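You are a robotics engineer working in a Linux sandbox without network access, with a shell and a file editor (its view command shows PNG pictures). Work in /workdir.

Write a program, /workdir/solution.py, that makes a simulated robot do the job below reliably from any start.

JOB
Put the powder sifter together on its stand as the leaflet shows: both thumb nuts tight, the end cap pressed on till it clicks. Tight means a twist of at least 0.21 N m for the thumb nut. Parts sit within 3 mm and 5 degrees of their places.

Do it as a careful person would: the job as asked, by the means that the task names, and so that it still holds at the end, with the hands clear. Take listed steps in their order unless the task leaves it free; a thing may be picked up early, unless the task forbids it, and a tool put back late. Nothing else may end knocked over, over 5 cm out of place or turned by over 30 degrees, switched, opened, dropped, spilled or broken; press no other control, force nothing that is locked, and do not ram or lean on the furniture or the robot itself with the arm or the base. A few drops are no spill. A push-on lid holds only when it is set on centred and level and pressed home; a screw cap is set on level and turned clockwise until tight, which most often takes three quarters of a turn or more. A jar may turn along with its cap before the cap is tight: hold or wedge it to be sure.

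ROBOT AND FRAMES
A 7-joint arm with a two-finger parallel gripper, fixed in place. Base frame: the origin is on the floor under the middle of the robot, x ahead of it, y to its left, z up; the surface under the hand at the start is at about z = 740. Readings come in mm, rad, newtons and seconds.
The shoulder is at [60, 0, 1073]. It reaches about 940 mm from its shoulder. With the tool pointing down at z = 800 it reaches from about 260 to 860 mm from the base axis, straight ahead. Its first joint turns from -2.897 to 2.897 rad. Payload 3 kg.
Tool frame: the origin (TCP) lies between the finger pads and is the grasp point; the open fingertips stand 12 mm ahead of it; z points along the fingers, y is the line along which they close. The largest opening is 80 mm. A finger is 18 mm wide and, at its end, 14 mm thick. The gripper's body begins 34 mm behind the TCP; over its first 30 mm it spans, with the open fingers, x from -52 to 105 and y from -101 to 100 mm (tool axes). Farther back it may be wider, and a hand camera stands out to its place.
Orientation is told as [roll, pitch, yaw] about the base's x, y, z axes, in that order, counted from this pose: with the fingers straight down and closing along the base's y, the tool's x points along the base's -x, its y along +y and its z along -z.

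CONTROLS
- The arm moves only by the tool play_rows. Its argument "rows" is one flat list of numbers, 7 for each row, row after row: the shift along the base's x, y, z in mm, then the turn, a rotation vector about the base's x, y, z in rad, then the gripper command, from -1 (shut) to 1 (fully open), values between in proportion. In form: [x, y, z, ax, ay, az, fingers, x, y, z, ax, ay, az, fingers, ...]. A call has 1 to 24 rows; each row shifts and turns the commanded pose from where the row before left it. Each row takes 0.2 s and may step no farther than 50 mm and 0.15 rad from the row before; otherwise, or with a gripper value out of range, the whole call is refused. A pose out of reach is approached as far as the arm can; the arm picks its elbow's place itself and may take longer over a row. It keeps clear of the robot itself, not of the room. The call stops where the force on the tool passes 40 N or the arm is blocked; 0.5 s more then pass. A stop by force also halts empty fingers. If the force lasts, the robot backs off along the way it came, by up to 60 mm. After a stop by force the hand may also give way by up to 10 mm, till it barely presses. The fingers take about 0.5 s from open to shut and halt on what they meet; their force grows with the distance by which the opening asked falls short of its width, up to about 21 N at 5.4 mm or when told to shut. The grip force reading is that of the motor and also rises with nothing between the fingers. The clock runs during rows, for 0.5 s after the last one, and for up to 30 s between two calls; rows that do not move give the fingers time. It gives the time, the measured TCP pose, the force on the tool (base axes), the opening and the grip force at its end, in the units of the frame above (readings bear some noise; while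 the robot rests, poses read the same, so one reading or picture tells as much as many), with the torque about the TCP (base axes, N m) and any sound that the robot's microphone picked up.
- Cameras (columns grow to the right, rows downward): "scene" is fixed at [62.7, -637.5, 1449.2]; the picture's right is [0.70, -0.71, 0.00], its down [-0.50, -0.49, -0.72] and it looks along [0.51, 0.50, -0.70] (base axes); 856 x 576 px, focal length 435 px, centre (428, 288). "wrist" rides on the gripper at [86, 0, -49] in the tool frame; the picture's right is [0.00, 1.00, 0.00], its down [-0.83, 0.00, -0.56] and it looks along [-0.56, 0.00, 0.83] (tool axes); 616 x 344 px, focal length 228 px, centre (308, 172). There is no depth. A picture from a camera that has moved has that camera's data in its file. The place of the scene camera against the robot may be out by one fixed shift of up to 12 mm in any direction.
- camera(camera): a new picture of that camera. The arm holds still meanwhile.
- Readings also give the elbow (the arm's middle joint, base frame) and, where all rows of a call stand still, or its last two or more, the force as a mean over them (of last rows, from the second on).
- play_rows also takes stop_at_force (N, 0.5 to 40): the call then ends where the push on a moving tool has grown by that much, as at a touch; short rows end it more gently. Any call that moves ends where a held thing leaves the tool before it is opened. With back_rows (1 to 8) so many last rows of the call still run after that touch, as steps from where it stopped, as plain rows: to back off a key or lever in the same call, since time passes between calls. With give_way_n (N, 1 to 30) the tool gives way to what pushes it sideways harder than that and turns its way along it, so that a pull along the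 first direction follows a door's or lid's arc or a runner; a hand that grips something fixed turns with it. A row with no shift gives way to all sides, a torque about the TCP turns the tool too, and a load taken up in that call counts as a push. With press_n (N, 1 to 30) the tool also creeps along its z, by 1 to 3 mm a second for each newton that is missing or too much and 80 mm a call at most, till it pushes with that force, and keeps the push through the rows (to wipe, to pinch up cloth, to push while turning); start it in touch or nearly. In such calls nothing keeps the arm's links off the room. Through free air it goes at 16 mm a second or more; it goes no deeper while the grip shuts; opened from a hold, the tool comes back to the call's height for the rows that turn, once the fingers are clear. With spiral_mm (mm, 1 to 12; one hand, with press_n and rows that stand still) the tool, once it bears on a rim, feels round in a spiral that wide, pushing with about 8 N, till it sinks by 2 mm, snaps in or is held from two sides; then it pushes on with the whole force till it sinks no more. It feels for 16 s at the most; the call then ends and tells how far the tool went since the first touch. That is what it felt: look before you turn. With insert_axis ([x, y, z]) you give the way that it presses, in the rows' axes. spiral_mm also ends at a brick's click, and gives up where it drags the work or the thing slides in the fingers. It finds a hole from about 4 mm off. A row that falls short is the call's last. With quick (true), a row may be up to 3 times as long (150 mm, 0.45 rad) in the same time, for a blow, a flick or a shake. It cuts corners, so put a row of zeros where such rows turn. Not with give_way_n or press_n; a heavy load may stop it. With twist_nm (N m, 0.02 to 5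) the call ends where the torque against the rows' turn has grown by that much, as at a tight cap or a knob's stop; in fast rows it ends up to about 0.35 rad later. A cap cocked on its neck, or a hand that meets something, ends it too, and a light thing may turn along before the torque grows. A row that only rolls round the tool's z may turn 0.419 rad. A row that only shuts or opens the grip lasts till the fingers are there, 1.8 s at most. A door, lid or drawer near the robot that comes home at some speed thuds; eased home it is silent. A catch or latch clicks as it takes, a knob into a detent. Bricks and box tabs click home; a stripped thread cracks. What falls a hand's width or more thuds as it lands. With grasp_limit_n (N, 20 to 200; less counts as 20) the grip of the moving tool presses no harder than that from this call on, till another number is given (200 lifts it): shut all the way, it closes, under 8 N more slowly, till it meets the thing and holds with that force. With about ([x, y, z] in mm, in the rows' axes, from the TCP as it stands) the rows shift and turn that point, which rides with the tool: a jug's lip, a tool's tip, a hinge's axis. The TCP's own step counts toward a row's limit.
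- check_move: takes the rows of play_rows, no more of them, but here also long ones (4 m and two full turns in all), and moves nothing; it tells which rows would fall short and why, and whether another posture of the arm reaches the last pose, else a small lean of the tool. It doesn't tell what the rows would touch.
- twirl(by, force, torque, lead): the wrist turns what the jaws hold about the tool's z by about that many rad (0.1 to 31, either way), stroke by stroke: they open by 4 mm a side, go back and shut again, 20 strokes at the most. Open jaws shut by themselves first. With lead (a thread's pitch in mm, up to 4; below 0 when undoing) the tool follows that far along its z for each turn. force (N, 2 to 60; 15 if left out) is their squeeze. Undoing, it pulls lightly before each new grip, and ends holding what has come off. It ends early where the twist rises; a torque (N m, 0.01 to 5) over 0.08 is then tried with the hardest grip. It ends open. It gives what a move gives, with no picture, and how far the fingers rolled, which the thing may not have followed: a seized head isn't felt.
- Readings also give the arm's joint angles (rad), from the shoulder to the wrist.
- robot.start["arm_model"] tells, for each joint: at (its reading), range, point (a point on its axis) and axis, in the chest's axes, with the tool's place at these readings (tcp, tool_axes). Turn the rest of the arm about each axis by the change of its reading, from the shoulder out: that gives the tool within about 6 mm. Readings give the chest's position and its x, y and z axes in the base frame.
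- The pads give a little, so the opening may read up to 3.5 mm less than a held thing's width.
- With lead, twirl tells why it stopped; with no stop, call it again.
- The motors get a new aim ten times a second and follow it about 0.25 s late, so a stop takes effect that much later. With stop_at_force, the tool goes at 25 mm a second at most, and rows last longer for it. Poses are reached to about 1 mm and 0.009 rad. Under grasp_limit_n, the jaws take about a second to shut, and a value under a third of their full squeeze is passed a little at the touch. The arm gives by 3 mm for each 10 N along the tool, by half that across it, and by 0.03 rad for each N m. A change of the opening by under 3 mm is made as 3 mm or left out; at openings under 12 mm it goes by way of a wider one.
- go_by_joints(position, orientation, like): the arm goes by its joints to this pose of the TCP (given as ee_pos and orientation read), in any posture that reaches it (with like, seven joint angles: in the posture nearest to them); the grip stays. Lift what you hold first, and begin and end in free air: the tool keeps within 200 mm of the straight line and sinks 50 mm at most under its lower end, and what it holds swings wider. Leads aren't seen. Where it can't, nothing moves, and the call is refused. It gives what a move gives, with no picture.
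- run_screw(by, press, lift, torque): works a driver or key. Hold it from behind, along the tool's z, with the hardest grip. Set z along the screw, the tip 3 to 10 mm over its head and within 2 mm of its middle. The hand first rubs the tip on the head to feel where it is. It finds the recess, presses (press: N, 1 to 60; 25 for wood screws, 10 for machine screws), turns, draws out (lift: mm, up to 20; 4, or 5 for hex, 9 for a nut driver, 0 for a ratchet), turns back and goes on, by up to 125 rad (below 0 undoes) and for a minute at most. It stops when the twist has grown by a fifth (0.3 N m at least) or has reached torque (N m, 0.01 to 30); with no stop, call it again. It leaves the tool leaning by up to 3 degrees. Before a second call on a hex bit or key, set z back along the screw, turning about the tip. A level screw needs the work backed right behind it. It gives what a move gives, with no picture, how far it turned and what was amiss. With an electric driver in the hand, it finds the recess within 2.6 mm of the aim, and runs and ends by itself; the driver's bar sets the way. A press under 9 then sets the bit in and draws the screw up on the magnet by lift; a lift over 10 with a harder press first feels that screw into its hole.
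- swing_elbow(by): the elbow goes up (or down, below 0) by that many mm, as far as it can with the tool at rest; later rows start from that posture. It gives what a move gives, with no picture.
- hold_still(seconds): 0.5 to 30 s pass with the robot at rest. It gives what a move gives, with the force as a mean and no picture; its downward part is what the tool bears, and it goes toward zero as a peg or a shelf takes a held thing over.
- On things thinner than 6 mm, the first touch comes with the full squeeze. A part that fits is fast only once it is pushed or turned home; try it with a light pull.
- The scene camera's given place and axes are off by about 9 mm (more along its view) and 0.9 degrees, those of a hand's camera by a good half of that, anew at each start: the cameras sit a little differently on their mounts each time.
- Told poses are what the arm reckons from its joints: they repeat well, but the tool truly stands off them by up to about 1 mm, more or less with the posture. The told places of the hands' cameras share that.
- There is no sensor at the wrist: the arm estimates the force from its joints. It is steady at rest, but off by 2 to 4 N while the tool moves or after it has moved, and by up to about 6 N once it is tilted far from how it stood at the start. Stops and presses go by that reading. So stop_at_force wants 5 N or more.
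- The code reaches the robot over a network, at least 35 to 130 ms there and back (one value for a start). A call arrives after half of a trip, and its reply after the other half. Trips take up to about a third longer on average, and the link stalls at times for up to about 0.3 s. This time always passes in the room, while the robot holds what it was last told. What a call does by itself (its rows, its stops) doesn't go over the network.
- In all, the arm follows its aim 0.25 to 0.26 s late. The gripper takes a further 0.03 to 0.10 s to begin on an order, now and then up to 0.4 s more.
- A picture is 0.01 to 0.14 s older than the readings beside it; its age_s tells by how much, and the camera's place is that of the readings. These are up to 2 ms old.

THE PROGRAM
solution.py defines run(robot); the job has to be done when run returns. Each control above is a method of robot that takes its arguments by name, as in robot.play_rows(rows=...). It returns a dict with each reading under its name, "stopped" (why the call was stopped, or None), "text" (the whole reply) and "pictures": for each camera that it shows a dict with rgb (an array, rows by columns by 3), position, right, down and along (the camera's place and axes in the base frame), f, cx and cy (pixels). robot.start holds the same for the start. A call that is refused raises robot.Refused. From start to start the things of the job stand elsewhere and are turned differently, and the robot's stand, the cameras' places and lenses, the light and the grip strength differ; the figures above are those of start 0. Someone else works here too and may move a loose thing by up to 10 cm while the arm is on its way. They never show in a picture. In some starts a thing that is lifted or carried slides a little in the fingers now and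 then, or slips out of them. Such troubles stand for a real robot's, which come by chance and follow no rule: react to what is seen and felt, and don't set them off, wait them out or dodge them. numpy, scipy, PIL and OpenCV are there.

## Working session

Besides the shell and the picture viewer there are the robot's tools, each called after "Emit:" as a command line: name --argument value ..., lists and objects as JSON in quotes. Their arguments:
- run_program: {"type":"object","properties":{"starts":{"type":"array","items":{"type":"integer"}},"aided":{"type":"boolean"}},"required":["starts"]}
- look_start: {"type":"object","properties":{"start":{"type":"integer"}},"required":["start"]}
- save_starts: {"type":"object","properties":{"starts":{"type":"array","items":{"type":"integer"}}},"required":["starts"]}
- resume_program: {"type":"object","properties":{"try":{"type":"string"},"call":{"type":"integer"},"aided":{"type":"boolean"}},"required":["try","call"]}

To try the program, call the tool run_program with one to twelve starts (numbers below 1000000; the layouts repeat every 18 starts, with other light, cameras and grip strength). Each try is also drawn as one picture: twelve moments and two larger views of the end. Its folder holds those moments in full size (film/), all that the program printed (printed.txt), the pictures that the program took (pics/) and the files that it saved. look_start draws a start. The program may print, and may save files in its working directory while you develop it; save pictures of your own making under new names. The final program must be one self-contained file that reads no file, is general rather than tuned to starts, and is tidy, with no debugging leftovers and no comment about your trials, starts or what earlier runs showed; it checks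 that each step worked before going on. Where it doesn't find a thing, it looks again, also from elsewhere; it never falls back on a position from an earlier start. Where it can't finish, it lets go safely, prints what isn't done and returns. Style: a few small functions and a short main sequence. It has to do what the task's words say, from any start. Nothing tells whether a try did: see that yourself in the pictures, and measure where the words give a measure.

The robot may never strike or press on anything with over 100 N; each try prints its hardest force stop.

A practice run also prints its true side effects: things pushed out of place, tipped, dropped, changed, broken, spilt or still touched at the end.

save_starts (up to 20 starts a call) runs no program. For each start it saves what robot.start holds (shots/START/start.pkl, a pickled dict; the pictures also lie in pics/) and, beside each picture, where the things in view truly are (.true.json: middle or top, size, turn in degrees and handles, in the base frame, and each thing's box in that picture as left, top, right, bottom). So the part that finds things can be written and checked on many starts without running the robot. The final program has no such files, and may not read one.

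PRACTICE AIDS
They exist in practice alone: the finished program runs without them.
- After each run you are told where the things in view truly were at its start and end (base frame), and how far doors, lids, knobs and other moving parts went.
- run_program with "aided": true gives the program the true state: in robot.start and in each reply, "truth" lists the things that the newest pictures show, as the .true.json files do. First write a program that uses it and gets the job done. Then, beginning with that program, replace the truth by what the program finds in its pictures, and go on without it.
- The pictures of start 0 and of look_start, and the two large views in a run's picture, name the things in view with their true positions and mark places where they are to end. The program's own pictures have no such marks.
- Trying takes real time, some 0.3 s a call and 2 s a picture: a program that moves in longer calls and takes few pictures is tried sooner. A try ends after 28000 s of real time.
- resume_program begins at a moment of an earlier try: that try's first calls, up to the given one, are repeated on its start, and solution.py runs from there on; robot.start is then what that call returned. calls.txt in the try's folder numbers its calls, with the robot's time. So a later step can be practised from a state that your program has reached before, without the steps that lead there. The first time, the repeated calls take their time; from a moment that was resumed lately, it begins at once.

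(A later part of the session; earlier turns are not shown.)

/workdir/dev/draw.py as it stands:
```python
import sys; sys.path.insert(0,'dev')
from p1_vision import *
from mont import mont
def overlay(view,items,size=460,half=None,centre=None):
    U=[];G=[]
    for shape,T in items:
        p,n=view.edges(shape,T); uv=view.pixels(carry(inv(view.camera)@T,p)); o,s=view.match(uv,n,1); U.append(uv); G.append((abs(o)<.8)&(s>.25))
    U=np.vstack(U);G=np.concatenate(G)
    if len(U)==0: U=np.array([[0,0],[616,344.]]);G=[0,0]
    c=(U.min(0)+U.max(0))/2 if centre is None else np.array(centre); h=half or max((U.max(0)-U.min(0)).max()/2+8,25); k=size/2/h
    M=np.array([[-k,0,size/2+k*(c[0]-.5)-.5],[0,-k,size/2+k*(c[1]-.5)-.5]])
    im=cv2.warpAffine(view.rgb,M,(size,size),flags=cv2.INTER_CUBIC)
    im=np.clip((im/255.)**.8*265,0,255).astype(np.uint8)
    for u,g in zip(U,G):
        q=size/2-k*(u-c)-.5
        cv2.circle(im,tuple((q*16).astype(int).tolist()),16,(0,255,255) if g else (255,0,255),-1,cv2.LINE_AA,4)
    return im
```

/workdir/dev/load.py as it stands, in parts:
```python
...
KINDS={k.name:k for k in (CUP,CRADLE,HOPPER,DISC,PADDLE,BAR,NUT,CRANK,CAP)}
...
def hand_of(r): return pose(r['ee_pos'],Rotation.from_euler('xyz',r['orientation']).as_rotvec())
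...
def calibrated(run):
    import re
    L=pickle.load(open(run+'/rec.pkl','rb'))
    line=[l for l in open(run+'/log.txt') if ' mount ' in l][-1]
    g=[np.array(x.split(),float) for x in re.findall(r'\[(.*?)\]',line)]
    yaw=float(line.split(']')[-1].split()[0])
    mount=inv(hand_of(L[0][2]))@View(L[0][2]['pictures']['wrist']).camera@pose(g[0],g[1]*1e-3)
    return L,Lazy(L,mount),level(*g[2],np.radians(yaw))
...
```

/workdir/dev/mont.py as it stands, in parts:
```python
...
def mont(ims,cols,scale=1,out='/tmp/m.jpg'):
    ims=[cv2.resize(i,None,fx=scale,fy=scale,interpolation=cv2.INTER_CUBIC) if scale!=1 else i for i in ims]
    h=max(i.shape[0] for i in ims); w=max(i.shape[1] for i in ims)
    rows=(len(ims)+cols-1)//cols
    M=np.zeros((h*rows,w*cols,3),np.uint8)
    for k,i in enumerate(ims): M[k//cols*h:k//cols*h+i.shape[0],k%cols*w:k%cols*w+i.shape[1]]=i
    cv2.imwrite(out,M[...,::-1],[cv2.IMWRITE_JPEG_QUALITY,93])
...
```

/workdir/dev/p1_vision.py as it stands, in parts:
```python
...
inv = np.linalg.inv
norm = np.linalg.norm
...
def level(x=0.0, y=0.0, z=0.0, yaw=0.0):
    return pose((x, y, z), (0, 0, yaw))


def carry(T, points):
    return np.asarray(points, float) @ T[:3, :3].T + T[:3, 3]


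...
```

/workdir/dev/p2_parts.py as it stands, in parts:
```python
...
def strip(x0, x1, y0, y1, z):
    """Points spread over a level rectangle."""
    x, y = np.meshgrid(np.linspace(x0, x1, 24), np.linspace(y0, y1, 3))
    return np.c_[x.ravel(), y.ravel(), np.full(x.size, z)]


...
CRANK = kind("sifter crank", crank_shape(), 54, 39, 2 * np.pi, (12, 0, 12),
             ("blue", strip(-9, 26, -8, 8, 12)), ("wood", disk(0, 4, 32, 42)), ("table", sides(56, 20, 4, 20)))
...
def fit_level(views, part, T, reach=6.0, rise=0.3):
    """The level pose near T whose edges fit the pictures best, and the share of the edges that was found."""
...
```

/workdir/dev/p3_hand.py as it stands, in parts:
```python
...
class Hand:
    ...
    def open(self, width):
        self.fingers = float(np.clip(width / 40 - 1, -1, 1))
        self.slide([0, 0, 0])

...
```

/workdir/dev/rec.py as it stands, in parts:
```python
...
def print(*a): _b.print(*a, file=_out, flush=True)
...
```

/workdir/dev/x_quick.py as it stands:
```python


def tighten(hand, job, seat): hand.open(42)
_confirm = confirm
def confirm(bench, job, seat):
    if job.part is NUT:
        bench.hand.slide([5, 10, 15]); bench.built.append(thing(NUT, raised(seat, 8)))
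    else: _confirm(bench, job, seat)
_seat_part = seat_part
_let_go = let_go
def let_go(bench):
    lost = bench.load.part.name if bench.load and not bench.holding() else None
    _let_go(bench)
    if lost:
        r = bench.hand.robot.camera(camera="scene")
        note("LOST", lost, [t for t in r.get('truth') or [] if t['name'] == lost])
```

```bash
cd /workdir && sed -i "s/note(\"LOST\", lost, \[t for t in r.get('truth') or \[\] if t\['name'\] == lost\])/note(\"LOST\", lost, str([t for t in r.get('truth') or [] if t['name'] == lost]))/" dev/x_quick.py; cat > /tmp/b.py <<'EOF'
exec(open('/workdir/dev/load.py').read())
for run,c,name in (('66',77,'sifter hopper'),('67',211,'sifter crank'),('70',141,'bridge bar'),('72',57,'hopper cradle')):
    L,D,stand=calibrated('runs/015_start'+run)
    r=L[c][2]; print(run,name,'stop at',r['ee_pos'],'from',L[c-2][2].get('ee_pos') or L[c-3][2].get('ee_pos'),r.get('heard'),[(t['centre'],t['yaw'],t['tilt']) for t in L[-1][2].get('truth') if t['name']==name], 'stand',stand[:2,3])
EOF
python /tmp/b.py; sed -n '/ hopper cradle$/,/sifter hopper$/p' runs/015_start62/log.txt | grep -v "drift\|BLOCK" | cut -c1-150 | head -24; sed -n 3,24p runs/015_start64/log.txt | cut -c1-150;  sed -n '/ hopper cradle$/,/sifter hopper$/p' runs/015_start68/log.txt | cut -c1-150 | head -8
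```

```text
66 sifter hopper stop at [200.1, 584.2, 1026.2] from [46.6, 779.2, 838.1] thud [([189.0, 662.0, 776.0], 94.0, 0)] stand [324.9 495. ]
67 sifter crank stop at [707.6, 176.7, 936.8] from [707.8, 177.1, 805.5] None [([659.0, 112.0, 759.0], -124.0, 0)] stand [530.8 220.5]
70 bridge bar stop at [757.1, 318.7, 982.0] from [763.0, 316.2, 789.8] thud [([789.0, 317.0, 752.0], -14.0, 90)] stand [360.5 459.5]
72 hopper cradle stop at [800.5, -163.0, 973.3] from [809.6, -156.4, 787.5] None [([828.0, -199.0, 746.0], 26.0, 0)] stand [ 600.5 -290.1]
 49 hopper cradle
 49   grip 11.53 [0.0 41.8 14.0] gaps [12.9 21.9 47.9 47.9 62.3 35.2] twist -0.98 lean 0.00 stretch 599.56
 54   approach [0.3 -0.3 -0.1] [254.6 612.5 740.3] 0.90
 59   held [0.2 0.3 -0.1] [0.1 -0.0 0.3] [0.2 0.3 -0.1] [0.1 -0.1 0.3] 0.81 0.81 10.50 
 59     true-est (hand) [0.8 -0.7 -0.3] tilt 0 est 0.08
 59   seating 4.60 [62.5 62.4 47.3 14.4 39.6 99.0] 1.32
 61   held [-0.3 0.3 0.0] [-0.1 0.0 0.1] [-0.2 0.3 -1.5] [0.0 -0.1 0.1] 0.13 0.64 10.20 SLID
 61     true-est (hand) [-1.3 -0.1 -0.2] tilt 0 est 0.31
 63   lowered [0.2 -0.0 91.3] [0.4 -0.4 59.3] [-0.2 0.0 0.1] stopped in row 21: the force on the tool changed b
 64   held [-0.3 0.0 0.1] [-0.5 -0.0 -0.2] [-0.3 0.0 0.1] [-0.5 -0.0 -0.2] 0.64 0.64 10.20 
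 64     true-est (hand) [-0.8 0.5 -0.3] tilt 1 est 0.71
 66   held [-0.3 -0.0 0.0] [-0.4 -0.1 -0.3] [-0.3 -0.0 0.1] [-0.4 -0.1 -0.3] 0.65 0.66 10.20 
 66     true-est (hand) [-1.3 -0.4 -0.0] tilt 0 est 0.49
 69   lowered [-0.2 -0.3 64.7] [-0.3 -0.4 59.5] [-0.5 0.3 1.1] stopped in row 6: the force on the tool changed by
 70   held [-0.3 -0.0 0.1] [-0.4 -0.0 -0.4] [-0.3 -0.0 0.1] [-0.4 -0.0 -0.4] 0.66 0.67 10.20 
 70     true-est (hand) [-1.0 -0.4 -0.2] tilt 0 est 0.18
 72   held [-0.3 -0.0 0.1] [-0.3 -0.0 -0.5] [-0.0 -0.0 0.1] [-0.3 -0.0 -0.9] 0.65 0.68 10.20 
 72     true-est (hand) [-1.1 0.1 -0.2] tilt 0 est 0.21
 75   lowered [1.3 -0.3 63.6] [1.4 -0.4 58.9] [0.9 3.3 0.9] stopped in row 7: the force on the tool changed by
 76   held [-0.3 0.1 0.1] [-0.7 -0.1 -0.7] [-0.2 0.1 0.2] [-0.8 -0.1 -0.9] 0.49 0.66 10.20 SLID
 76     true-est (hand) [-0.2 0.1 -0.3] tilt 1 est 0.71
 78   held [-0.0 -0.0 -0.1] [0.1 0.0 -0.1] [-0.0 -0.0 -0.2] [0.0 0.0 -0.1] 0.68 0.67 10.20 
 78     true-est (hand) [-0.9 0.4 -0.2] tilt 1 est 0.44
 80   lowered [-0.8 -0.2 66.1] [-0.9 -0.2 59.5] [2.1 3.0 1.7] stopped in row 7: the force on the tool changed by
 30 catch cup
 30 MAKE ROOM hopper cradle 455.58
 30   grip 72.83 [12.4 -39.9 16.9] gaps [13.5 22.1 28.9 29.6 35.3 22.3] twist -1.31 lean 21.00 stretch 686.17
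 32   elbow [1.121 0.988 0.182 1.143 0.211 1.155 1.129] -0.18 None
 35   approach [-0.5 -0.2 0.5] [247.9 759.2 740.3] 0.83
 40   held [-0.1 0.2 -0.2] [-0.3 0.0 -0.0] [3.8 0.3 -10.4] [-0.1 1.1 -0.2] 0.15 0.25 10.30 SLID
 40     true-est (hand) [-6.4 -0.6 9.6] tilt 0 est 1.11
 40   seating 0.00 [23.5 32.6 27.2 37.9 33.6 99.0] 0.54
 43   elbow [1.571 1.004 0.099 1.175 -0.25 1.286 -0.387] 0.15 None
 44   held [-0.3 -0.1 -0.1] [0.0 0.0 0.2] [-6.6 0.7 13.2] [-0.2 6.8 -1.2] 0.10 0.24 10.30 SLID
 44     true-est (hand) [1.0 -0.8 -1.1] tilt 11 est 7.01
 50   lowered [-0.7 -0.0 19.1] [-0.2 -0.1 20.9] [-0.3 1.8 4.2] stopped in row 3: the force on the tool changed by
 51   held [0.1 0.2 0.0] [0.0 -0.0 0.2] [-3.0 4.1 8.7] [-0.0 9.2 -9.4] 0.07 0.08 12.20 
 51     true-est (hand) [1.6 -2.3 11.8] tilt 22 est 0.47
 51   BLOCKED [-0.3 0.1 20.9] 0.47
 53   held [-0.0 -0.1 0.0] [0.0 0.0 -0.0] [-2.6 3.8 4.4] [0.1 9.4 -6.8] 0.06 0.11 10.50 
 53     true-est (hand) [0.2 -1.3 4.5] tilt 20 est 0.36
 57   lowered [-0.0 -0.4 23.7] [-0.8 -0.5 -0.0] [-2.3 -0.3 2.4] stopped in row 13: the force on the tool changed b
 58   held [0.2 -0.2 0.1] [0.0 0.0 -0.0] [0.4 -1.3 1.6] [0.3 0.1 0.2] 0.13 0.58 10.20 SLID
 58     true-est (hand) [0.4 0.3 -0.5] tilt 1 est 0.35
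 60   grip 42.30 [0.0 0.0 50.0] gaps [23.5 42.0 48.0 72.0 51.7 99.0] twist 0.49 lean 0.00 stretch 495.27
 62   MOVED [4.2 -32.6 0.2]
 37 hopper cradle
 37   grip 8.64 [-0.0 -41.8 14.0] gaps [13.1 22.2 27.2 18.1 30.2 67.3] twist -0.72 lean 0.00 stretch 614.38
 39   elbow [1.335 0.742 0.25 1.616 -0.229 0.808 0.853] 0.13 None
 42   approach [-0.2 0.1 -0.2] [44.4 720.4 740.3] 0.09
 42   grip 8.65 [-0.0 -41.8 14.0] gaps [13.0 22.0 27.3 18.3 30.3 67.4] twist -0.72 lean 0.00 stretch 614.50
 44   elbow [1.353 0.744 0.23 1.609 -0.216 0.817 0.846] 0.12 None
 45 TROUBLE the hopper cradle is not where it was seen
 53 survey 3 bar[572. 402.]0.97 disc[419. 254.]0.97 crank[426. 523.]0.87 cradle[ 43. 661.]0.86 cap[359. 435.]0.84 hopper[ 64. 557.]0.76 nut[238. 450.]
```

```bash
cd /workdir && cat > dev/held.py <<'EOF'
exec(open('/workdir/dev/load.py').read())
def carries(run):
    """[(part, taken, [calls])] from the log"""
    L,D,stand=calibrated(run); out=[]; lines=open(run+'/log.txt').read().split('\n')
    for k,l in enumerate(lines):
        t=l[4:].strip()
        if t.startswith('approach'):
            c=int(l[:3]); at=np.array(l.split('[')[2].split(']')[0].split(),float)
            calls=[]
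            for m in lines[k+1:]:
                u=m[4:].strip()
                if u.startswith(('approach','grip','TROUBLE')): break
                if u.startswith('held'): calls.append(int(m[:3]))
            if not calls: continue
            v=D[c]; ts=[x for x in v.truth if x['name'] in KINDS]
            x=min(ts,key=lambda x:norm(np.array(x['centre'][:2])-at[:2])-(21 if x['name']=='sifter crank' else 0)); part=KINDS[x['name']]
            T=fit_level([v],part,level(*at,np.radians(x['yaw'])),reach=2)[0]; T[:3,3]=at
            shut=hand_of(L[calls[0]-2][2]); out.append((part,inv(shut)@T,calls))
    return L,D,stand,out
def true_off(v,part,held):
    c=carry(v.hand@held,[(21 if part is CRANK else 0,0,part.height/2)])[0]
    ts=[t for t in v.truth if t['name']==part.name]
    if not ts: return np.zeros(3),-1
    t=min(ts,key=lambda t:norm(t['centre']-c)); return v.hand[:3,:3].T@(t['centre']-c),t['tilt']
EOF
cat > /tmp/b.py <<'EOF'
exec(open('/workdir/dev/held.py').read())
ims=[]
for run,cs in (('62',(59,61,64)),('64',(40,44,51))):
    L,D,stand,C=carries('runs/015_start'+run)
    for part,taken,calls in C:
        for c in calls:
            if c in cs:
                v=D[c]; ims.append(overlay(v,[(part.shape,v.hand@taken)],size=530,half=200,centre=(308,160)))
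mont(ims,3)
EOF
python /tmp/b.py
```

```text
(no output)
```

View /tmp/m.jpg

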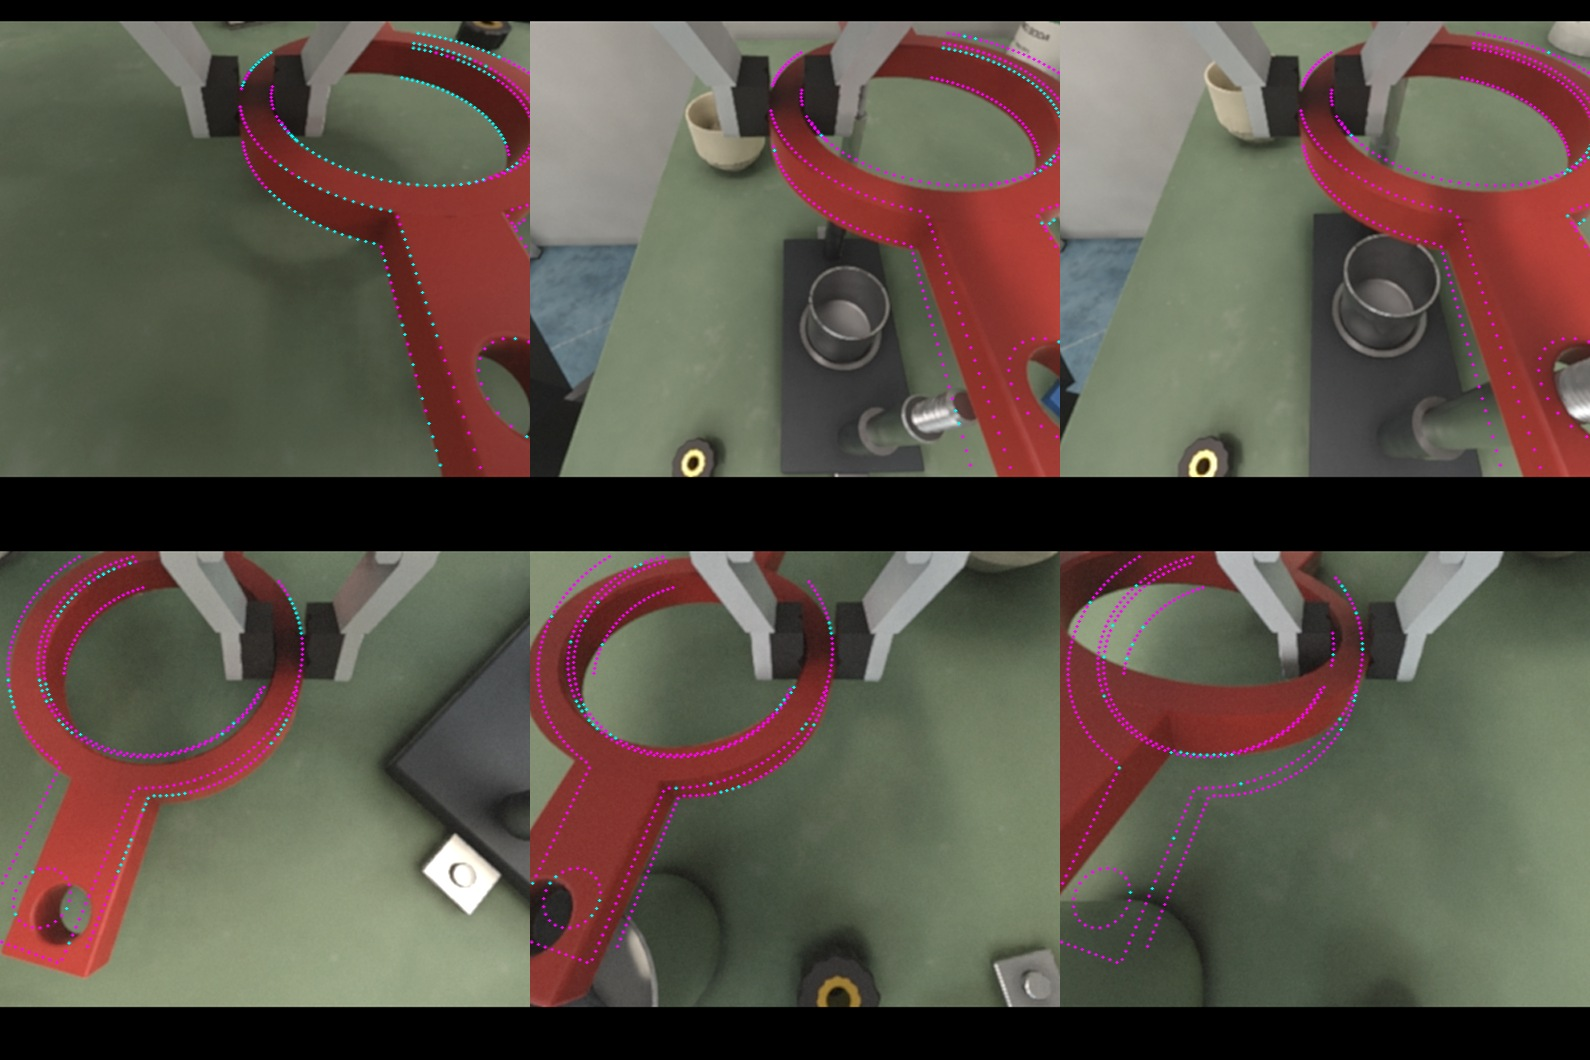

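```bash
cd /workdir && wc -l dev/*.py && cat dev/build.sh && cat dev/p1_vision.py
```

```text
   66 dev/ba.py
   44 dev/base.py
   30 dev/col.py
   26 dev/crop.py
   81 dev/dims.py
   41 dev/dims2.py
   27 dev/dims3.py
   17 dev/draw.py
   10 dev/geo.py
   24 dev/held.py
   56 dev/load.py
   12 dev/mont.py
  273 dev/p1_vision.py
  183 dev/p2_parts.py
  171 dev/p3_hand.py
   86 dev/p4_calib.py
  478 dev/p5_job.py
   31 dev/plan_test.py
   41 dev/rec.py
   18 dev/stat.py
    8 dev/t_det.py
   16 dev/x_quick.py
    9 dev/x_step.py
    5 dev/x_survey.py
   22 dev/x_twirl.py
 1775 total
#!/bin/bash
cd /workdir; cat dev/p[0-9]_*.py "$@" > solution.py
"""Assembles the powder sifter on its stand.

Every part has a small edge model. The models are fitted to the hand camera's pictures to calibrate
that camera, to find a part on the table, to see how it sits in the fingers and to check its seat.
Lengths are in mm, angles in rad; a pose is a 4 x 4 matrix.
"""
from types import SimpleNamespace

import cv2
import numpy as np
from scipy.optimize import least_squares
from scipy.spatial.transform import Rotation

# ---------------------------------------------------------------- poses

UP = np.array([0.0, 0.0, 1.0])
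inv = np.linalg.inv
norm = np.linalg.norm


def pose(at=(0, 0, 0), turn=(0, 0, 0)):
    T = np.eye(4)
    T[:3, :3] = Rotation.from_rotvec(np.array(turn, float)).as_matrix()
    T[:3, 3] = at
    return T


def level(x=0.0, y=0.0, z=0.0, yaw=0.0):
    return pose((x, y, z), (0, 0, yaw))


def carry(T, points):
    return np.asarray(points, float) @ T[:3, :3].T + T[:3, 3]


def turn_of(T):
    return Rotation.from_matrix(T[:3, :3]).as_rotvec()


def yaw_of(T):
    return np.arctan2(T[1, 0], T[0, 0])


def lean_of(T):
    return np.arccos(np.clip(T[2, 2], -1, 1))


def wrap(angle, period=2 * np.pi):
    return (angle + period / 2) % period - period / 2


# ---------------------------------------------------------------- edge models

class Shape:
    """The edges that can be seen on a thing, and the surfaces that may hide them."""

    def __init__(self, spacing=2.0):
        self.spacing = spacing
        self.points, self.tangents = np.zeros((0, 3)), np.zeros((0, 3))
        self.cones, self.flanks, self.boxes = [], [], []

    def count(self, length):
        return max(2, int(round(length / self.spacing)))

    def add(self, points, tangents):
        self.points = np.vstack([self.points, points])
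        self.tangents = np.vstack([self.tangents, np.broadcast_to(tangents, points.shape)])
        return self

    def segment(self, a, b):
        a, b = np.array(a, float), np.array(b, float)
        n = self.count(norm(b - a))
        return a + np.outer((np.arange(n) + 0.5) / n, b - a), np.tile((b - a) / norm(b - a), (n, 1))

    def line(self, *corners):
        for a, b in zip(corners, corners[1:]):
            self.add(*self.segment(a, b))
        return self

    def ring(self, r, z, x=0.0, arc=(0, 2 * np.pi)):
        n = max(12, self.count(r * (arc[1] - arc[0])))
        a = arc[0] + (arc[1] - arc[0]) * (np.arange(n) + 0.5) / n
        return self.add(np.c_[x + r * np.cos(a), r * np.sin(a), np.full(n, z)], np.c_[-np.sin(a), np.cos(a), 0 * a])

    def lathe(self, profile, rings=(), flanks=(), x=0.0):
        """A turned solid; rings and flanks number the corners and the sides of its profile that show."""
        sides = [(x, *a, *b) for a, b in zip(profile, profile[1:])]
        self.cones += sides
        self.flanks += [sides[i] for i in flanks]
        for i in rings:
            self.ring(*profile[i], x)
        return self

    def box(self, low, high, edges=True):
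        self.boxes.append((np.array(low, float), np.array(high, float)))
        (x0, y0, z0), (x1, y1, z1) = low, high
        corners = [(x0, y0), (x1, y0), (x1, y1), (x0, y1)] if edges else []
        for a, b in zip(corners, corners[1:] + corners[:1]):
            self.line((*b, z0), (*a, z0), (*a, z1), (*b, z1))
        return self

    def outline(self, eye):
        """Points and tangents of all edges as seen from eye, hidden ones included."""
        found = [(self.points, self.tangents)]
        for x, r0, z0, r1, z1 in self.flanks:
            cos = (r0 + (r1 - r0) / (z1 - z0) * (eye[2] - z0)) / max(np.hypot(eye[0] - x, eye[1]), 1e-6)
            for side in (-1, 1) if abs(cos) < 0.97 else ():
                a = np.arctan2(eye[1], eye[0] - x) + side * np.arccos(cos)
                ends = [(x + r * np.cos(a), r * np.sin(a), z) for r, z in ((r0 + 0.01, z0), (r1 + 0.01, z1))]
                found.append(self.segment(*ends))
        return np.vstack([f[0] for f in found]), np.vstack([f[1] for f in found])

    def cloud(self):
        """Points on the edges and all round the flanks."""
        eyes = [(500 * np.cos(a), 500 * np.sin(a), 0) for a in np.arange(6) * np.pi / 6]
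        points = np.vstack([self.outline(eye)[0] for eye in eyes])
        return points[np.unique(np.round(points / 4), axis=0, return_index=True)[1]]

    def hides(self, points, eye):
        """Which points this shape hides from eye."""
        d = eye - points
        d = d / norm(d, axis=1)[:, None] + 1e-9
        hidden = np.zeros(len(points), bool)
        for low, high in self.boxes:
            t0, t1 = (low + 0.05 - points) / d, (high - 0.05 - points) / d
            leave = np.maximum(t0, t1).min(1)
            hidden |= (np.minimum(t0, t1).max(1) < leave) & (leave > 0.3)
        for x, r0, z0, r1, z1 in self.cones:
            p = points - (x, 0, z0)
            if z0 == z1:
                t = -p[:, 2] / d[:, 2]
                r = norm(p[:, :2] + t[:, None] * d[:, :2], axis=1)
                hidden |= (t > 0.3) & (r > min(r0, r1)) & (r < max(r0, r1))
                continue
            k = (r1 - r0) / (z1 - z0)
            r = r0 + k * p[:, 2]
            a = (d[:, :2] ** 2).sum(1) - (k * d[:, 2]) ** 2
            b = (p[:, :2] * d[:, :2]).sum(1) - r * k * d[:, 2]
            square = b * b - a * ((p[:, :2] ** 2).sum(1) - r * r)
            for sign in (-1, 1):
                t = (-b + sign * np.sqrt(np.abs(square))) / a
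                along = (p[:, 2] + t * d[:, 2]) / (z1 - z0)
                hidden |= (square > 0) & (t > 0.3) & (along > 0) & (along < 1)
        return hidden


# ---------------------------------------------------------------- pictures and model fitting

# Colours as ranges of log(red / green), log(blue / green) and log(brightness), each less the table's own.
COLOURS = {
    "table": ((-0.05, -0.07, -0.8), (0.03, 0.06, 0.6)),
    "red": ((0.6, -0.2, -1.2), (1.8, 0.3, 0.5)),
    "blue": ((-0.6, 0.45, -1.2), (-0.1, 1.1, 0.5)),
    "yellow": ((0.28, -1.6, -0.3), (0.55, -0.6, 0.8)),
    "wood": ((0.32, -0.35, -0.6), (0.52, -0.08, 0.6)),
    "brass": ((0.24, -0.7, -0.8), (0.5, -0.15, 0.7)),
    "beige": ((0.18, -0.08, -1.2), (0.3, 0.07, 0.7)),
    "grey": ((0.1, 0.14, -1.8), (0.2, 0.28, 0.9)),
    "black": ((0.04, 0.12, -3.0), (0.22, 0.4, -0.15)),
}


def sample(image, uv):
    """The image at the pixel places uv (..., 2), interpolated."""
    flat = (uv.reshape(-1, 2) - 0.5).astype(np.float32)
    grid = np.resize(flat, (len(flat) // 1000 + 1, 1000, 2)) if len(flat) else np.zeros((1, 1, 2), np.float32)
    values = cv2.remap(image, grid, None, cv2.INTER_LINEAR)
    return values.reshape(-1, *image.shape[2:])[:len(flat)].reshape(uv.shape[:-1] + image.shape[2:])


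class View:
    """A picture, the camera's pose, and the things (shape, pose) that may stand in the way."""

    def __init__(self, picture):
        self.rgb = np.asarray(picture["rgb"])
        self.f, self.centre = picture["f"], np.array([picture["cx"], picture["cy"]])
        axes = Rotation.from_matrix(np.c_[picture["right"], picture["down"], picture["along"]])
        self.camera, self.screens = pose(picture["position"], axes.as_rotvec()), []
        gain = 125 / max(np.percentile(self.rgb, 60), 20)
        self.smooth = cv2.GaussianBlur(self.rgb.astype(np.float32) * np.float32(gain), (0, 0), 0.6)
        gx, gy = (cv2.Sobel(self.smooth, -1, *d, scale=1 / 8) for d in ((1, 0), (0, 1)))
        xx, yy, xy = (gx * gx).sum(2), (gy * gy).sum(2), (gx * gy).sum(2)
        self.grain = np.dstack([xx - yy, 2 * xy]) / (xx + yy + 40)[..., None]
        logs = np.log(cv2.GaussianBlur(self.rgb.astype(np.float32), (0, 0), 0.6) + 6)
        tint = np.dstack([logs[..., 0] - logs[..., 1], logs[..., 2] - logs[..., 1], logs.mean(2)])
        green = (tint[..., 0] < -0.07) & (tint[..., 1] < -0.1) & (tint[..., 0] > -0.4)
        self.tint = tint - np.median(tint[green] if green.any() else tint.reshape(-1, 3), axis=0)

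    def colour(self, name):
        """How well each pixel has that colour, from 0 to 1."""
        low, high = np.array(COLOURS[name], np.float32)
        off = np.maximum(np.maximum(low - self.tint, self.tint - high), 0) / np.array([0.04, 0.05, 0.15], np.float32)
        return np.exp(-0.5 * (off ** 2).sum(2))

    def pixels(self, points):
        """Pixel places of points given in the camera's own frame."""
        return self.centre + self.f * points[..., :2] / np.maximum(points[..., 2:], 1.0)

    def inside(self, uv, margin=3):
        return np.all((uv > margin) & (uv < np.array(self.rgb.shape[1::-1]) - margin), axis=-1)

    def clear(self, points, own=None):
        """Which points (base frame) are in the picture and not behind a screen other than their own shape."""
        seen = self.inside(self.pixels(carry(inv(self.camera), points)))
        for shape, T in self.screens:
            if shape is not own:
                seen[seen] = ~shape.hides(carry(inv(T), points[seen]), carry(inv(T), self.camera[:3, 3]))
        return seen

    def edges(self, shape, T):
        """The edge points of a shape at pose T that should show, with their normals in the picture."""
        local = inv(self.camera) @ T
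        eye = inv(local)[:3, 3]
        points, tangents = shape.outline(eye)
        along = self.pixels(carry(local, points + 0.1 * tangents)) - self.pixels(carry(local, points))
        length = norm(along, axis=1)
        keep = self.clear(carry(T, points), shape) & ~shape.hides(points, eye)
        keep &= length > 0.025 * self.f / norm(points - eye, axis=1)
        return points[keep], along[keep][:, ::-1] * (1, -1) / length[keep, None]

    def match(self, uv, normals, reach):
        """Offset (px) along each normal to the likeliest edge of the picture, and that edge's strength (0 to 1)."""
        steps = np.arange(-np.ceil(reach * 3) - 3, np.ceil(reach * 3) + 3.5) / 2
        line = uv[:, None] + steps[:, None] * normals[:, None]
        aside = (normals[:, ::-1] * (1, -1))[:, None]
        profile = sum(sample(self.smooth, line + k * aside) for k in (-1, 0, 1)) / 3
        slope = norm(profile[:, 2:] - profile[:, :-2], axis=2)
        before, peak, after = slope[:, :-2], slope[:, 1:-1], slope[:, 2:]
        offset = steps[2:-2] + 0.25 * (before - after) / np.minimum(before - 2 * peak + after, -1e-6)
        strength = ((peak >= before) & (peak > after)) * peak ** 2 / (peak ** 2 + 50)
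        best = np.arange(len(uv)), np.argmax(strength * np.exp(-0.5 * (steps[2:-2] / reach) ** 2), axis=1)
        return np.where(strength[best] > 0, offset[best], 9.0), strength[best]


def refine(scene, x, spread, reaches=(3, 2, 1.5, 1, 1, 1), prior=None):
    """Fits the numbers x, known to within spread, so that the edges of scene(x) fall on the pictures' edges.

    scene(x) lists (view, shape, pose). Returns x, the share of the edges that was found, and x's scatter.
    """
    x, spread = np.array(x, float), np.array(spread, float)
    prior = x.copy() if prior is None else prior
    for reach in reaches:
        items = scene(x)
        nudged = [scene(x + step) for step in np.diag(spread * 1e-3)]
        hessian, pull, found = np.eye(len(x)), (prior - x) / spread, [np.zeros(0)]
        for i, (view, shape, T) in enumerate(items):
            points, normals = view.edges(shape, T)
            uv = view.pixels(carry(inv(view.camera) @ T, points))
            offset, strength = view.match(uv, normals, reach)
            moved = [view.pixels(carry(inv(view.camera) @ other[i][2], points)) - uv for other in nudged]
            slopes = (np.array(moved) * normals).sum(2) * 1e3
            weight = 2 * strength / (1 + (offset / (0.6 * reach)) ** 2) ** 2
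            hessian += (slopes * weight) @ slopes.T
            pull += slopes @ (weight * offset)
            found.append((np.abs(offset) < 0.8) & (strength > 0.25))
        x += spread * np.linalg.solve(hessian, pull)
    found = np.concatenate(found)
    return x, found.sum() / max(len(found), 30), spread * np.sqrt(np.diag(inv(hessian)))


def likeness(views, shape, poses, blur):
    """How well the shape's edges run along the pictures' edges, for each of many like poses."""
    total, count = np.zeros(len(poses)), np.zeros(len(poses))
    for view in views:
        points, normals = view.edges(shape, poses[len(poses) // 2])
        thin = slice(None, None, len(points) // 150 + 1)
        points, normals = points[thin], normals[thin]
        local = inv(view.camera) @ poses
        uv = view.pixels(points @ local[:, :3, :3].transpose(0, 2, 1) + local[:, None, :3, 3])
        wanted = np.c_[normals[:, 0] ** 2 - normals[:, 1] ** 2, 2 * normals[:, 0] * normals[:, 1]]
        total += (sample(cv2.GaussianBlur(view.grain, (0, 0), blur), uv) * wanted).sum((1, 2))
        count += np.maximum(view.inside(uv, 0).sum(1), 0.7 * len(points))
    return total / np.maximum(count, 30)
```

```bash
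cd /workdir && cat dev/p2_parts.py
```

```text
# ---------------------------------------------------------------- the parts (origin: middle of the underside)

TABLE_Z, POST_X, STUD_TOP = 740.0, 80.0, 192.0


def stand_shape():
    shape = Shape(3.0).box((-99.5, -49.5, 0), (99.5, 49.5, 11.5))
    shape.lathe([(34.3, 12), (34.3, 18), (30.3, 18), (28.6, 15), (28.6, 12)], rings=(1, 2, 3))
    post = [(9.4, 12), (9.4, 105), (6.5, 105), (6.5, 164.4), (3.9, 164.4), (3.9, 191), (2.9, STUD_TOP), (0, STUD_TOP)]
    for x in (-POST_X, POST_X):
        shape.lathe(post, rings=(1, 3, 6), flanks=(0, 2, 4), x=x)
    return shape


def cradle_shape():
    shape = Shape().lathe([(37.4, 0), (47, 0), (47, 12), (37.7, 12), (36.7, 10.9), (36.7, 1)], rings=(0, 3, 4))
    for side in (-1, 1):
        shape.box((66 * side - 27, -11.7, 0.4), (66 * side + 27, 11.7, 11.6), edges=False).ring(7.4, 11.6, POST_X * side)
        for z, rounded in ((0, 0.4), (12, 11.6)):
            shape.ring(47, z, arc=np.pi / 2 * side + np.array([-1.31, 1.31]))
            shape.line(*[(x * side, y, rounded) for x, y in ((45.5, -11.7), (92.7, -11.7), (92.7, 11.7), (45.5, 11.7))])
    return shape


def cup_shape():
    return Shape().lathe([(0, 0), (27.5, 0), (27.5, 60), (26.1, 60), (26.1, 2), (0, 2)], rings=(1, 2, 3), flanks=(1,))


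def hopper_shape():
    profile = [(22.3, 0), (35.8, 15.6), (35.8, 29), (43.1, 29), (43.1, 72), (41, 72), (41, 32), (33.5, 32), (20, 0)]
    return Shape().lathe(profile, rings=(0, 1, 3, 4, 5), flanks=(0, 1, 3))


def disc_shape():
    profile = [(0, 0), (39, 0), (39, 5), (35, 5), (9, 5), (4, 5), (4, 36.6), (2.6, 38), (0, 38)]
    return Shape(1.5).lathe(profile, rings=(1, 2, 3, 4, 7), flanks=(5,))


def paddle_shape():
    shape = Shape(1.2).lathe([(8, 0), (8, 38.5), (5.1, 38.5), (5.1, 51.6), (0, 51.6)], rings=(0, 1, 3), flanks=(0, 2))
    shape.box((-36.9, -1.5, 1), (36.9, 1.5, 12.8)).box((-3.4, -3.4, 51.6), (3.4, 3.4, 63.7))
    return shape.lathe([(3, 63.7), (3, 71), (2, 72), (0, 72)], rings=(2,), flanks=(0,))


def bar_shape():
    shape = Shape(0.8).ring(4.6, 11.8, -POST_X).ring(4.6, 11.8, POST_X).ring(5.7, 11.8)
    shape.spacing = 3.0
    return shape.box((-93, -12, 0), (93, 12, 11.8))


def nut_shape():
    profile = [(8.5, 0), (8.5, 6.1), (14.4, 6.1), (13.6, 15.8), (8.7, 16), (7.4, 16), (4.1, 16), (4.1, 0)]
    return Shape(1.0).lathe(profile, rings=(0, 2, 3, 4, 5, 6), flanks=(0, 2))


def crank_shape():
    shape = Shape(1.2).box((-11, -10.9, 0), (53, 10.9, 11.6))
    shape.line(*[(x, y, 11.6) for x, y in ((4, 4), (-4, 4), (-4, -4), (4, -4), (4, 4))])
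    return shape.lathe([(7, 12), (8, 14), (8, 36), (5.7, 39), (0, 39)], flanks=(1,), x=42)


def cap_shape():
    return Shape(0.8).lathe([(9.1, 0), (9.1, 13), (5, 14.5), (0, 15)], rings=(0, 1), flanks=(0,))


def disk(r0, r1, z, x=0.0):
    """Points spread over a level annulus."""
    r, a = np.meshgrid(np.linspace(r0, r1, 3), np.arange(24) * np.pi / 12)
    return np.c_[x + (r * np.cos(a)).ravel(), (r * np.sin(a)).ravel(), np.full(r.size, z)]


def strip(x0, x1, y0, y1, z):
    """Points spread over a level rectangle."""
    x, y = np.meshgrid(np.linspace(x0, x1, 24), np.linspace(y0, y1, 3))
    return np.c_[x.ravel(), y.ravel(), np.full(x.size, z)]


def sides(length, gap, z=0.0, x=0.0):
    """Points along both sides of a part that lies along x."""
    return np.vstack([strip(x - length / 2, x + length / 2, side * gap, side * (gap + 4), z)[::2] for side in (-1, 1)])


def kind(name, shape, radius, height, period, key, *patches, foot=0.0):
    """period: the turn after which it looks the same (0: round); key: a point in its first colour patch."""
    return SimpleNamespace(name=name, shape=shape, radius=radius, height=height, period=period,
                           cloud=shape.cloud(), key=np.array(key, float), patches=patches, foot=foot)


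STAND = kind("stand", stand_shape(), 112, STUD_TOP, np.pi, (0, 42, 12),
             ("black", sides(190, 40, 12)), ("black", disk(2, 18, 12)), ("table", sides(200, 64)),
             ("table", np.vstack([sides(12, 30, x=x) for x in (-118, 118)])))
CUP = kind("catch cup", cup_shape(), 28, 60, 0, (0, 0, 60), ("grey", disk(6, 23, 60)), ("table", disk(33, 38, 60)))
CRADLE = kind("hopper cradle", cradle_shape(), 94, 12, np.pi, (56, 0, 12), ("red", disk(40, 44, 12)),
              ("red", strip(50, 90, -9, 9, 12)), ("red", strip(-90, -50, -9, 9, 12)), ("table", disk(5, 22, 0)))
HOPPER = kind("sifter hopper", hopper_shape(), 43, 72, 0, (38, 0, 72),
              ("beige", disk(30, 41, 72)), ("table", disk(48, 54, 72)))
DISC = kind("sieve disc", disc_shape(), 39, 38, 0, (0, 0, 5), ("grey", disk(12, 37, 5)), ("table", disk(45, 50, 2)))
PADDLE = kind("sifter paddle", paddle_shape(), 42, 72, np.pi, (0, 0, 20),
              ("blue", strip(-34, 34, 0, 0, 8)), ("blue", disk(0, 3, 22)), ("wood", sides(50, 20)), foot=12.0)
BAR = kind("bridge bar", bar_shape(), 94, 12, np.pi, (12, 0, 12), ("red", strip(-90, -10, -8, 8, 12)),
           ("red", strip(10, 90, -8, 8, 12)), ("table", sides(170, 24, 4)))
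NUT = kind("thumb nut", nut_shape(), 15, 16, 0, (6, 0, 16),
           ("brass", disk(5, 6.5, 16)), ("black", disk(10.5, 12.5, 16)), ("table", disk(20, 24, 12)))
CRANK = kind("sifter crank", crank_shape(), 54, 39, 2 * np.pi, (12, 0, 12),
             ("blue", strip(-9, 26, -8, 8, 12)), ("wood", disk(0, 4, 32, 42)), ("table", sides(56, 20, 4, 20)))
BLOCK = kind("peg block", Shape().box((-30, -30, -12), (30, 30, 0)).lathe([(4, 0), (4, 16)], flanks=(0,)), 43, 16,
             np.pi / 2, (0, 0, 0), ("wood", sides(50, 20)))
CAP = kind("end cap", cap_shape(), 9, 15, 0, (0, 0, 13), ("yellow", disk(1, 7, 13)), ("table", disk(14, 18, 10)))


# ---------------------------------------------------------------- finding parts

def grid(*axes):
    return np.stack(np.meshgrid(*axes, indexing="ij"), -1).reshape(-1, len(axes))


def span(half, step):
    return np.arange(-round(half / step), round(half / step) + 1) * step


def levels(places):
    """Level poses for rows of x, y, z, yaw."""
    poses = np.tile(np.eye(4), (len(places), 1, 1))
    poses[:, :3, :3] = Rotation.from_rotvec(np.outer(places[:, 3], UP)).as_matrix()
    poses[:, :3, 3] = places[:, :3]
    return poses


def colour_match(view, part, poses):
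    """How well the picture has the part's colours, for each pose."""
    local = (inv(view.camera) @ poses).astype(np.float32)
    score = np.ones(len(poses))
    for colour, points in part.patches:
        alive = np.flatnonzero(score > 0.05)
        spots = points.astype(np.float32) @ local[alive, :3, :3].transpose(0, 2, 1) + local[alive, None, :3, 3]
        uv = view.pixels(spots)
        inside = view.inside(uv)
        score[alive] *= (sample(view.colour(colour), uv) * inside).sum(1) / np.maximum(inside.sum(1), 0.5 * len(points))
    return score


def candidates(view, part, around, reach, most):
    """Level poses near around (x, y, table height) at which the part's colours show, with their scores."""
    step = np.clip(part.radius / 12, 2, 5)
    spots = grid(span(reach, step), span(reach, step), [part.foot + part.key[2]]) + around
    spots = spots[sample(view.colour(part.patches[0][0]), view.pixels(carry(inv(view.camera), spots))) > 0.4]
    yaws = np.arange(0, 2 * np.pi, 1.6 * step / part.radius) if part.period else [0.0]
    spots = spots[::len(spots) * len(yaws) // 150000 + 1]
    if not len(spots):
        return []
    poses = levels(np.c_[np.repeat(spots, len(yaws), 0), np.tile(yaws, len(spots))]) @ pose(-part.key)
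    scores = np.concatenate([colour_match(view, part, chunk) for chunk in np.array_split(poses, len(poses) // 30000 + 1)])
    found = []
    while len(found) < most and scores.max() > 0.12:
        found.append((scores.max(), poses[scores.argmax()]))
        scores[norm(poses[:, :2, 3] - found[-1][1][:2, 3], axis=1) < min(1.5 * part.radius, 50)] = 0
    return found


def fit_level(views, part, T, reach=6.0, rise=0.3):
    """The level pose near T whose edges fit the pictures best, and the share of the edges that was found."""
    turn = 1.0 / part.radius if part.period else 0.0
    step = max(reach / 6, 0.5)
    yaws = span(reach, 1.5 * step) * turn if part.period else [0.0]
    poses = T @ levels(grid(span(reach, step), span(reach, step), [0.0], yaws))
    T = poses[likeness(views, part.shape, poses, 1.0).argmax()]
    if part is BAR:
        poses = T @ levels(grid(span(5 * reach, 0.7), [0.0], [0.0], [0.0]))
        T = poses[likeness(views, part.shape, poses, 1.0).argmax()]
    x, share, _ = refine(lambda x: [(view, part.shape, T @ level(*x)) for view in views],
                         np.zeros(4), (3, 3, rise, 3 * turn + 1e-6), (2, 1.5, 1, 1))
    return T @ level(*x), share


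def search(view, part, around, reach, most=4):
    """Where the picture shows the part standing on the table: (score, pose), best first."""
    found = []
    for colour, T in candidates(view, part, around, reach, most):
        T, share = fit_level([view], part, T)
        found.append((share * np.sqrt(min(colour, colour_match(view, part, T[None])[0])), T))
    return sorted(found, key=lambda f: -f[0])
```

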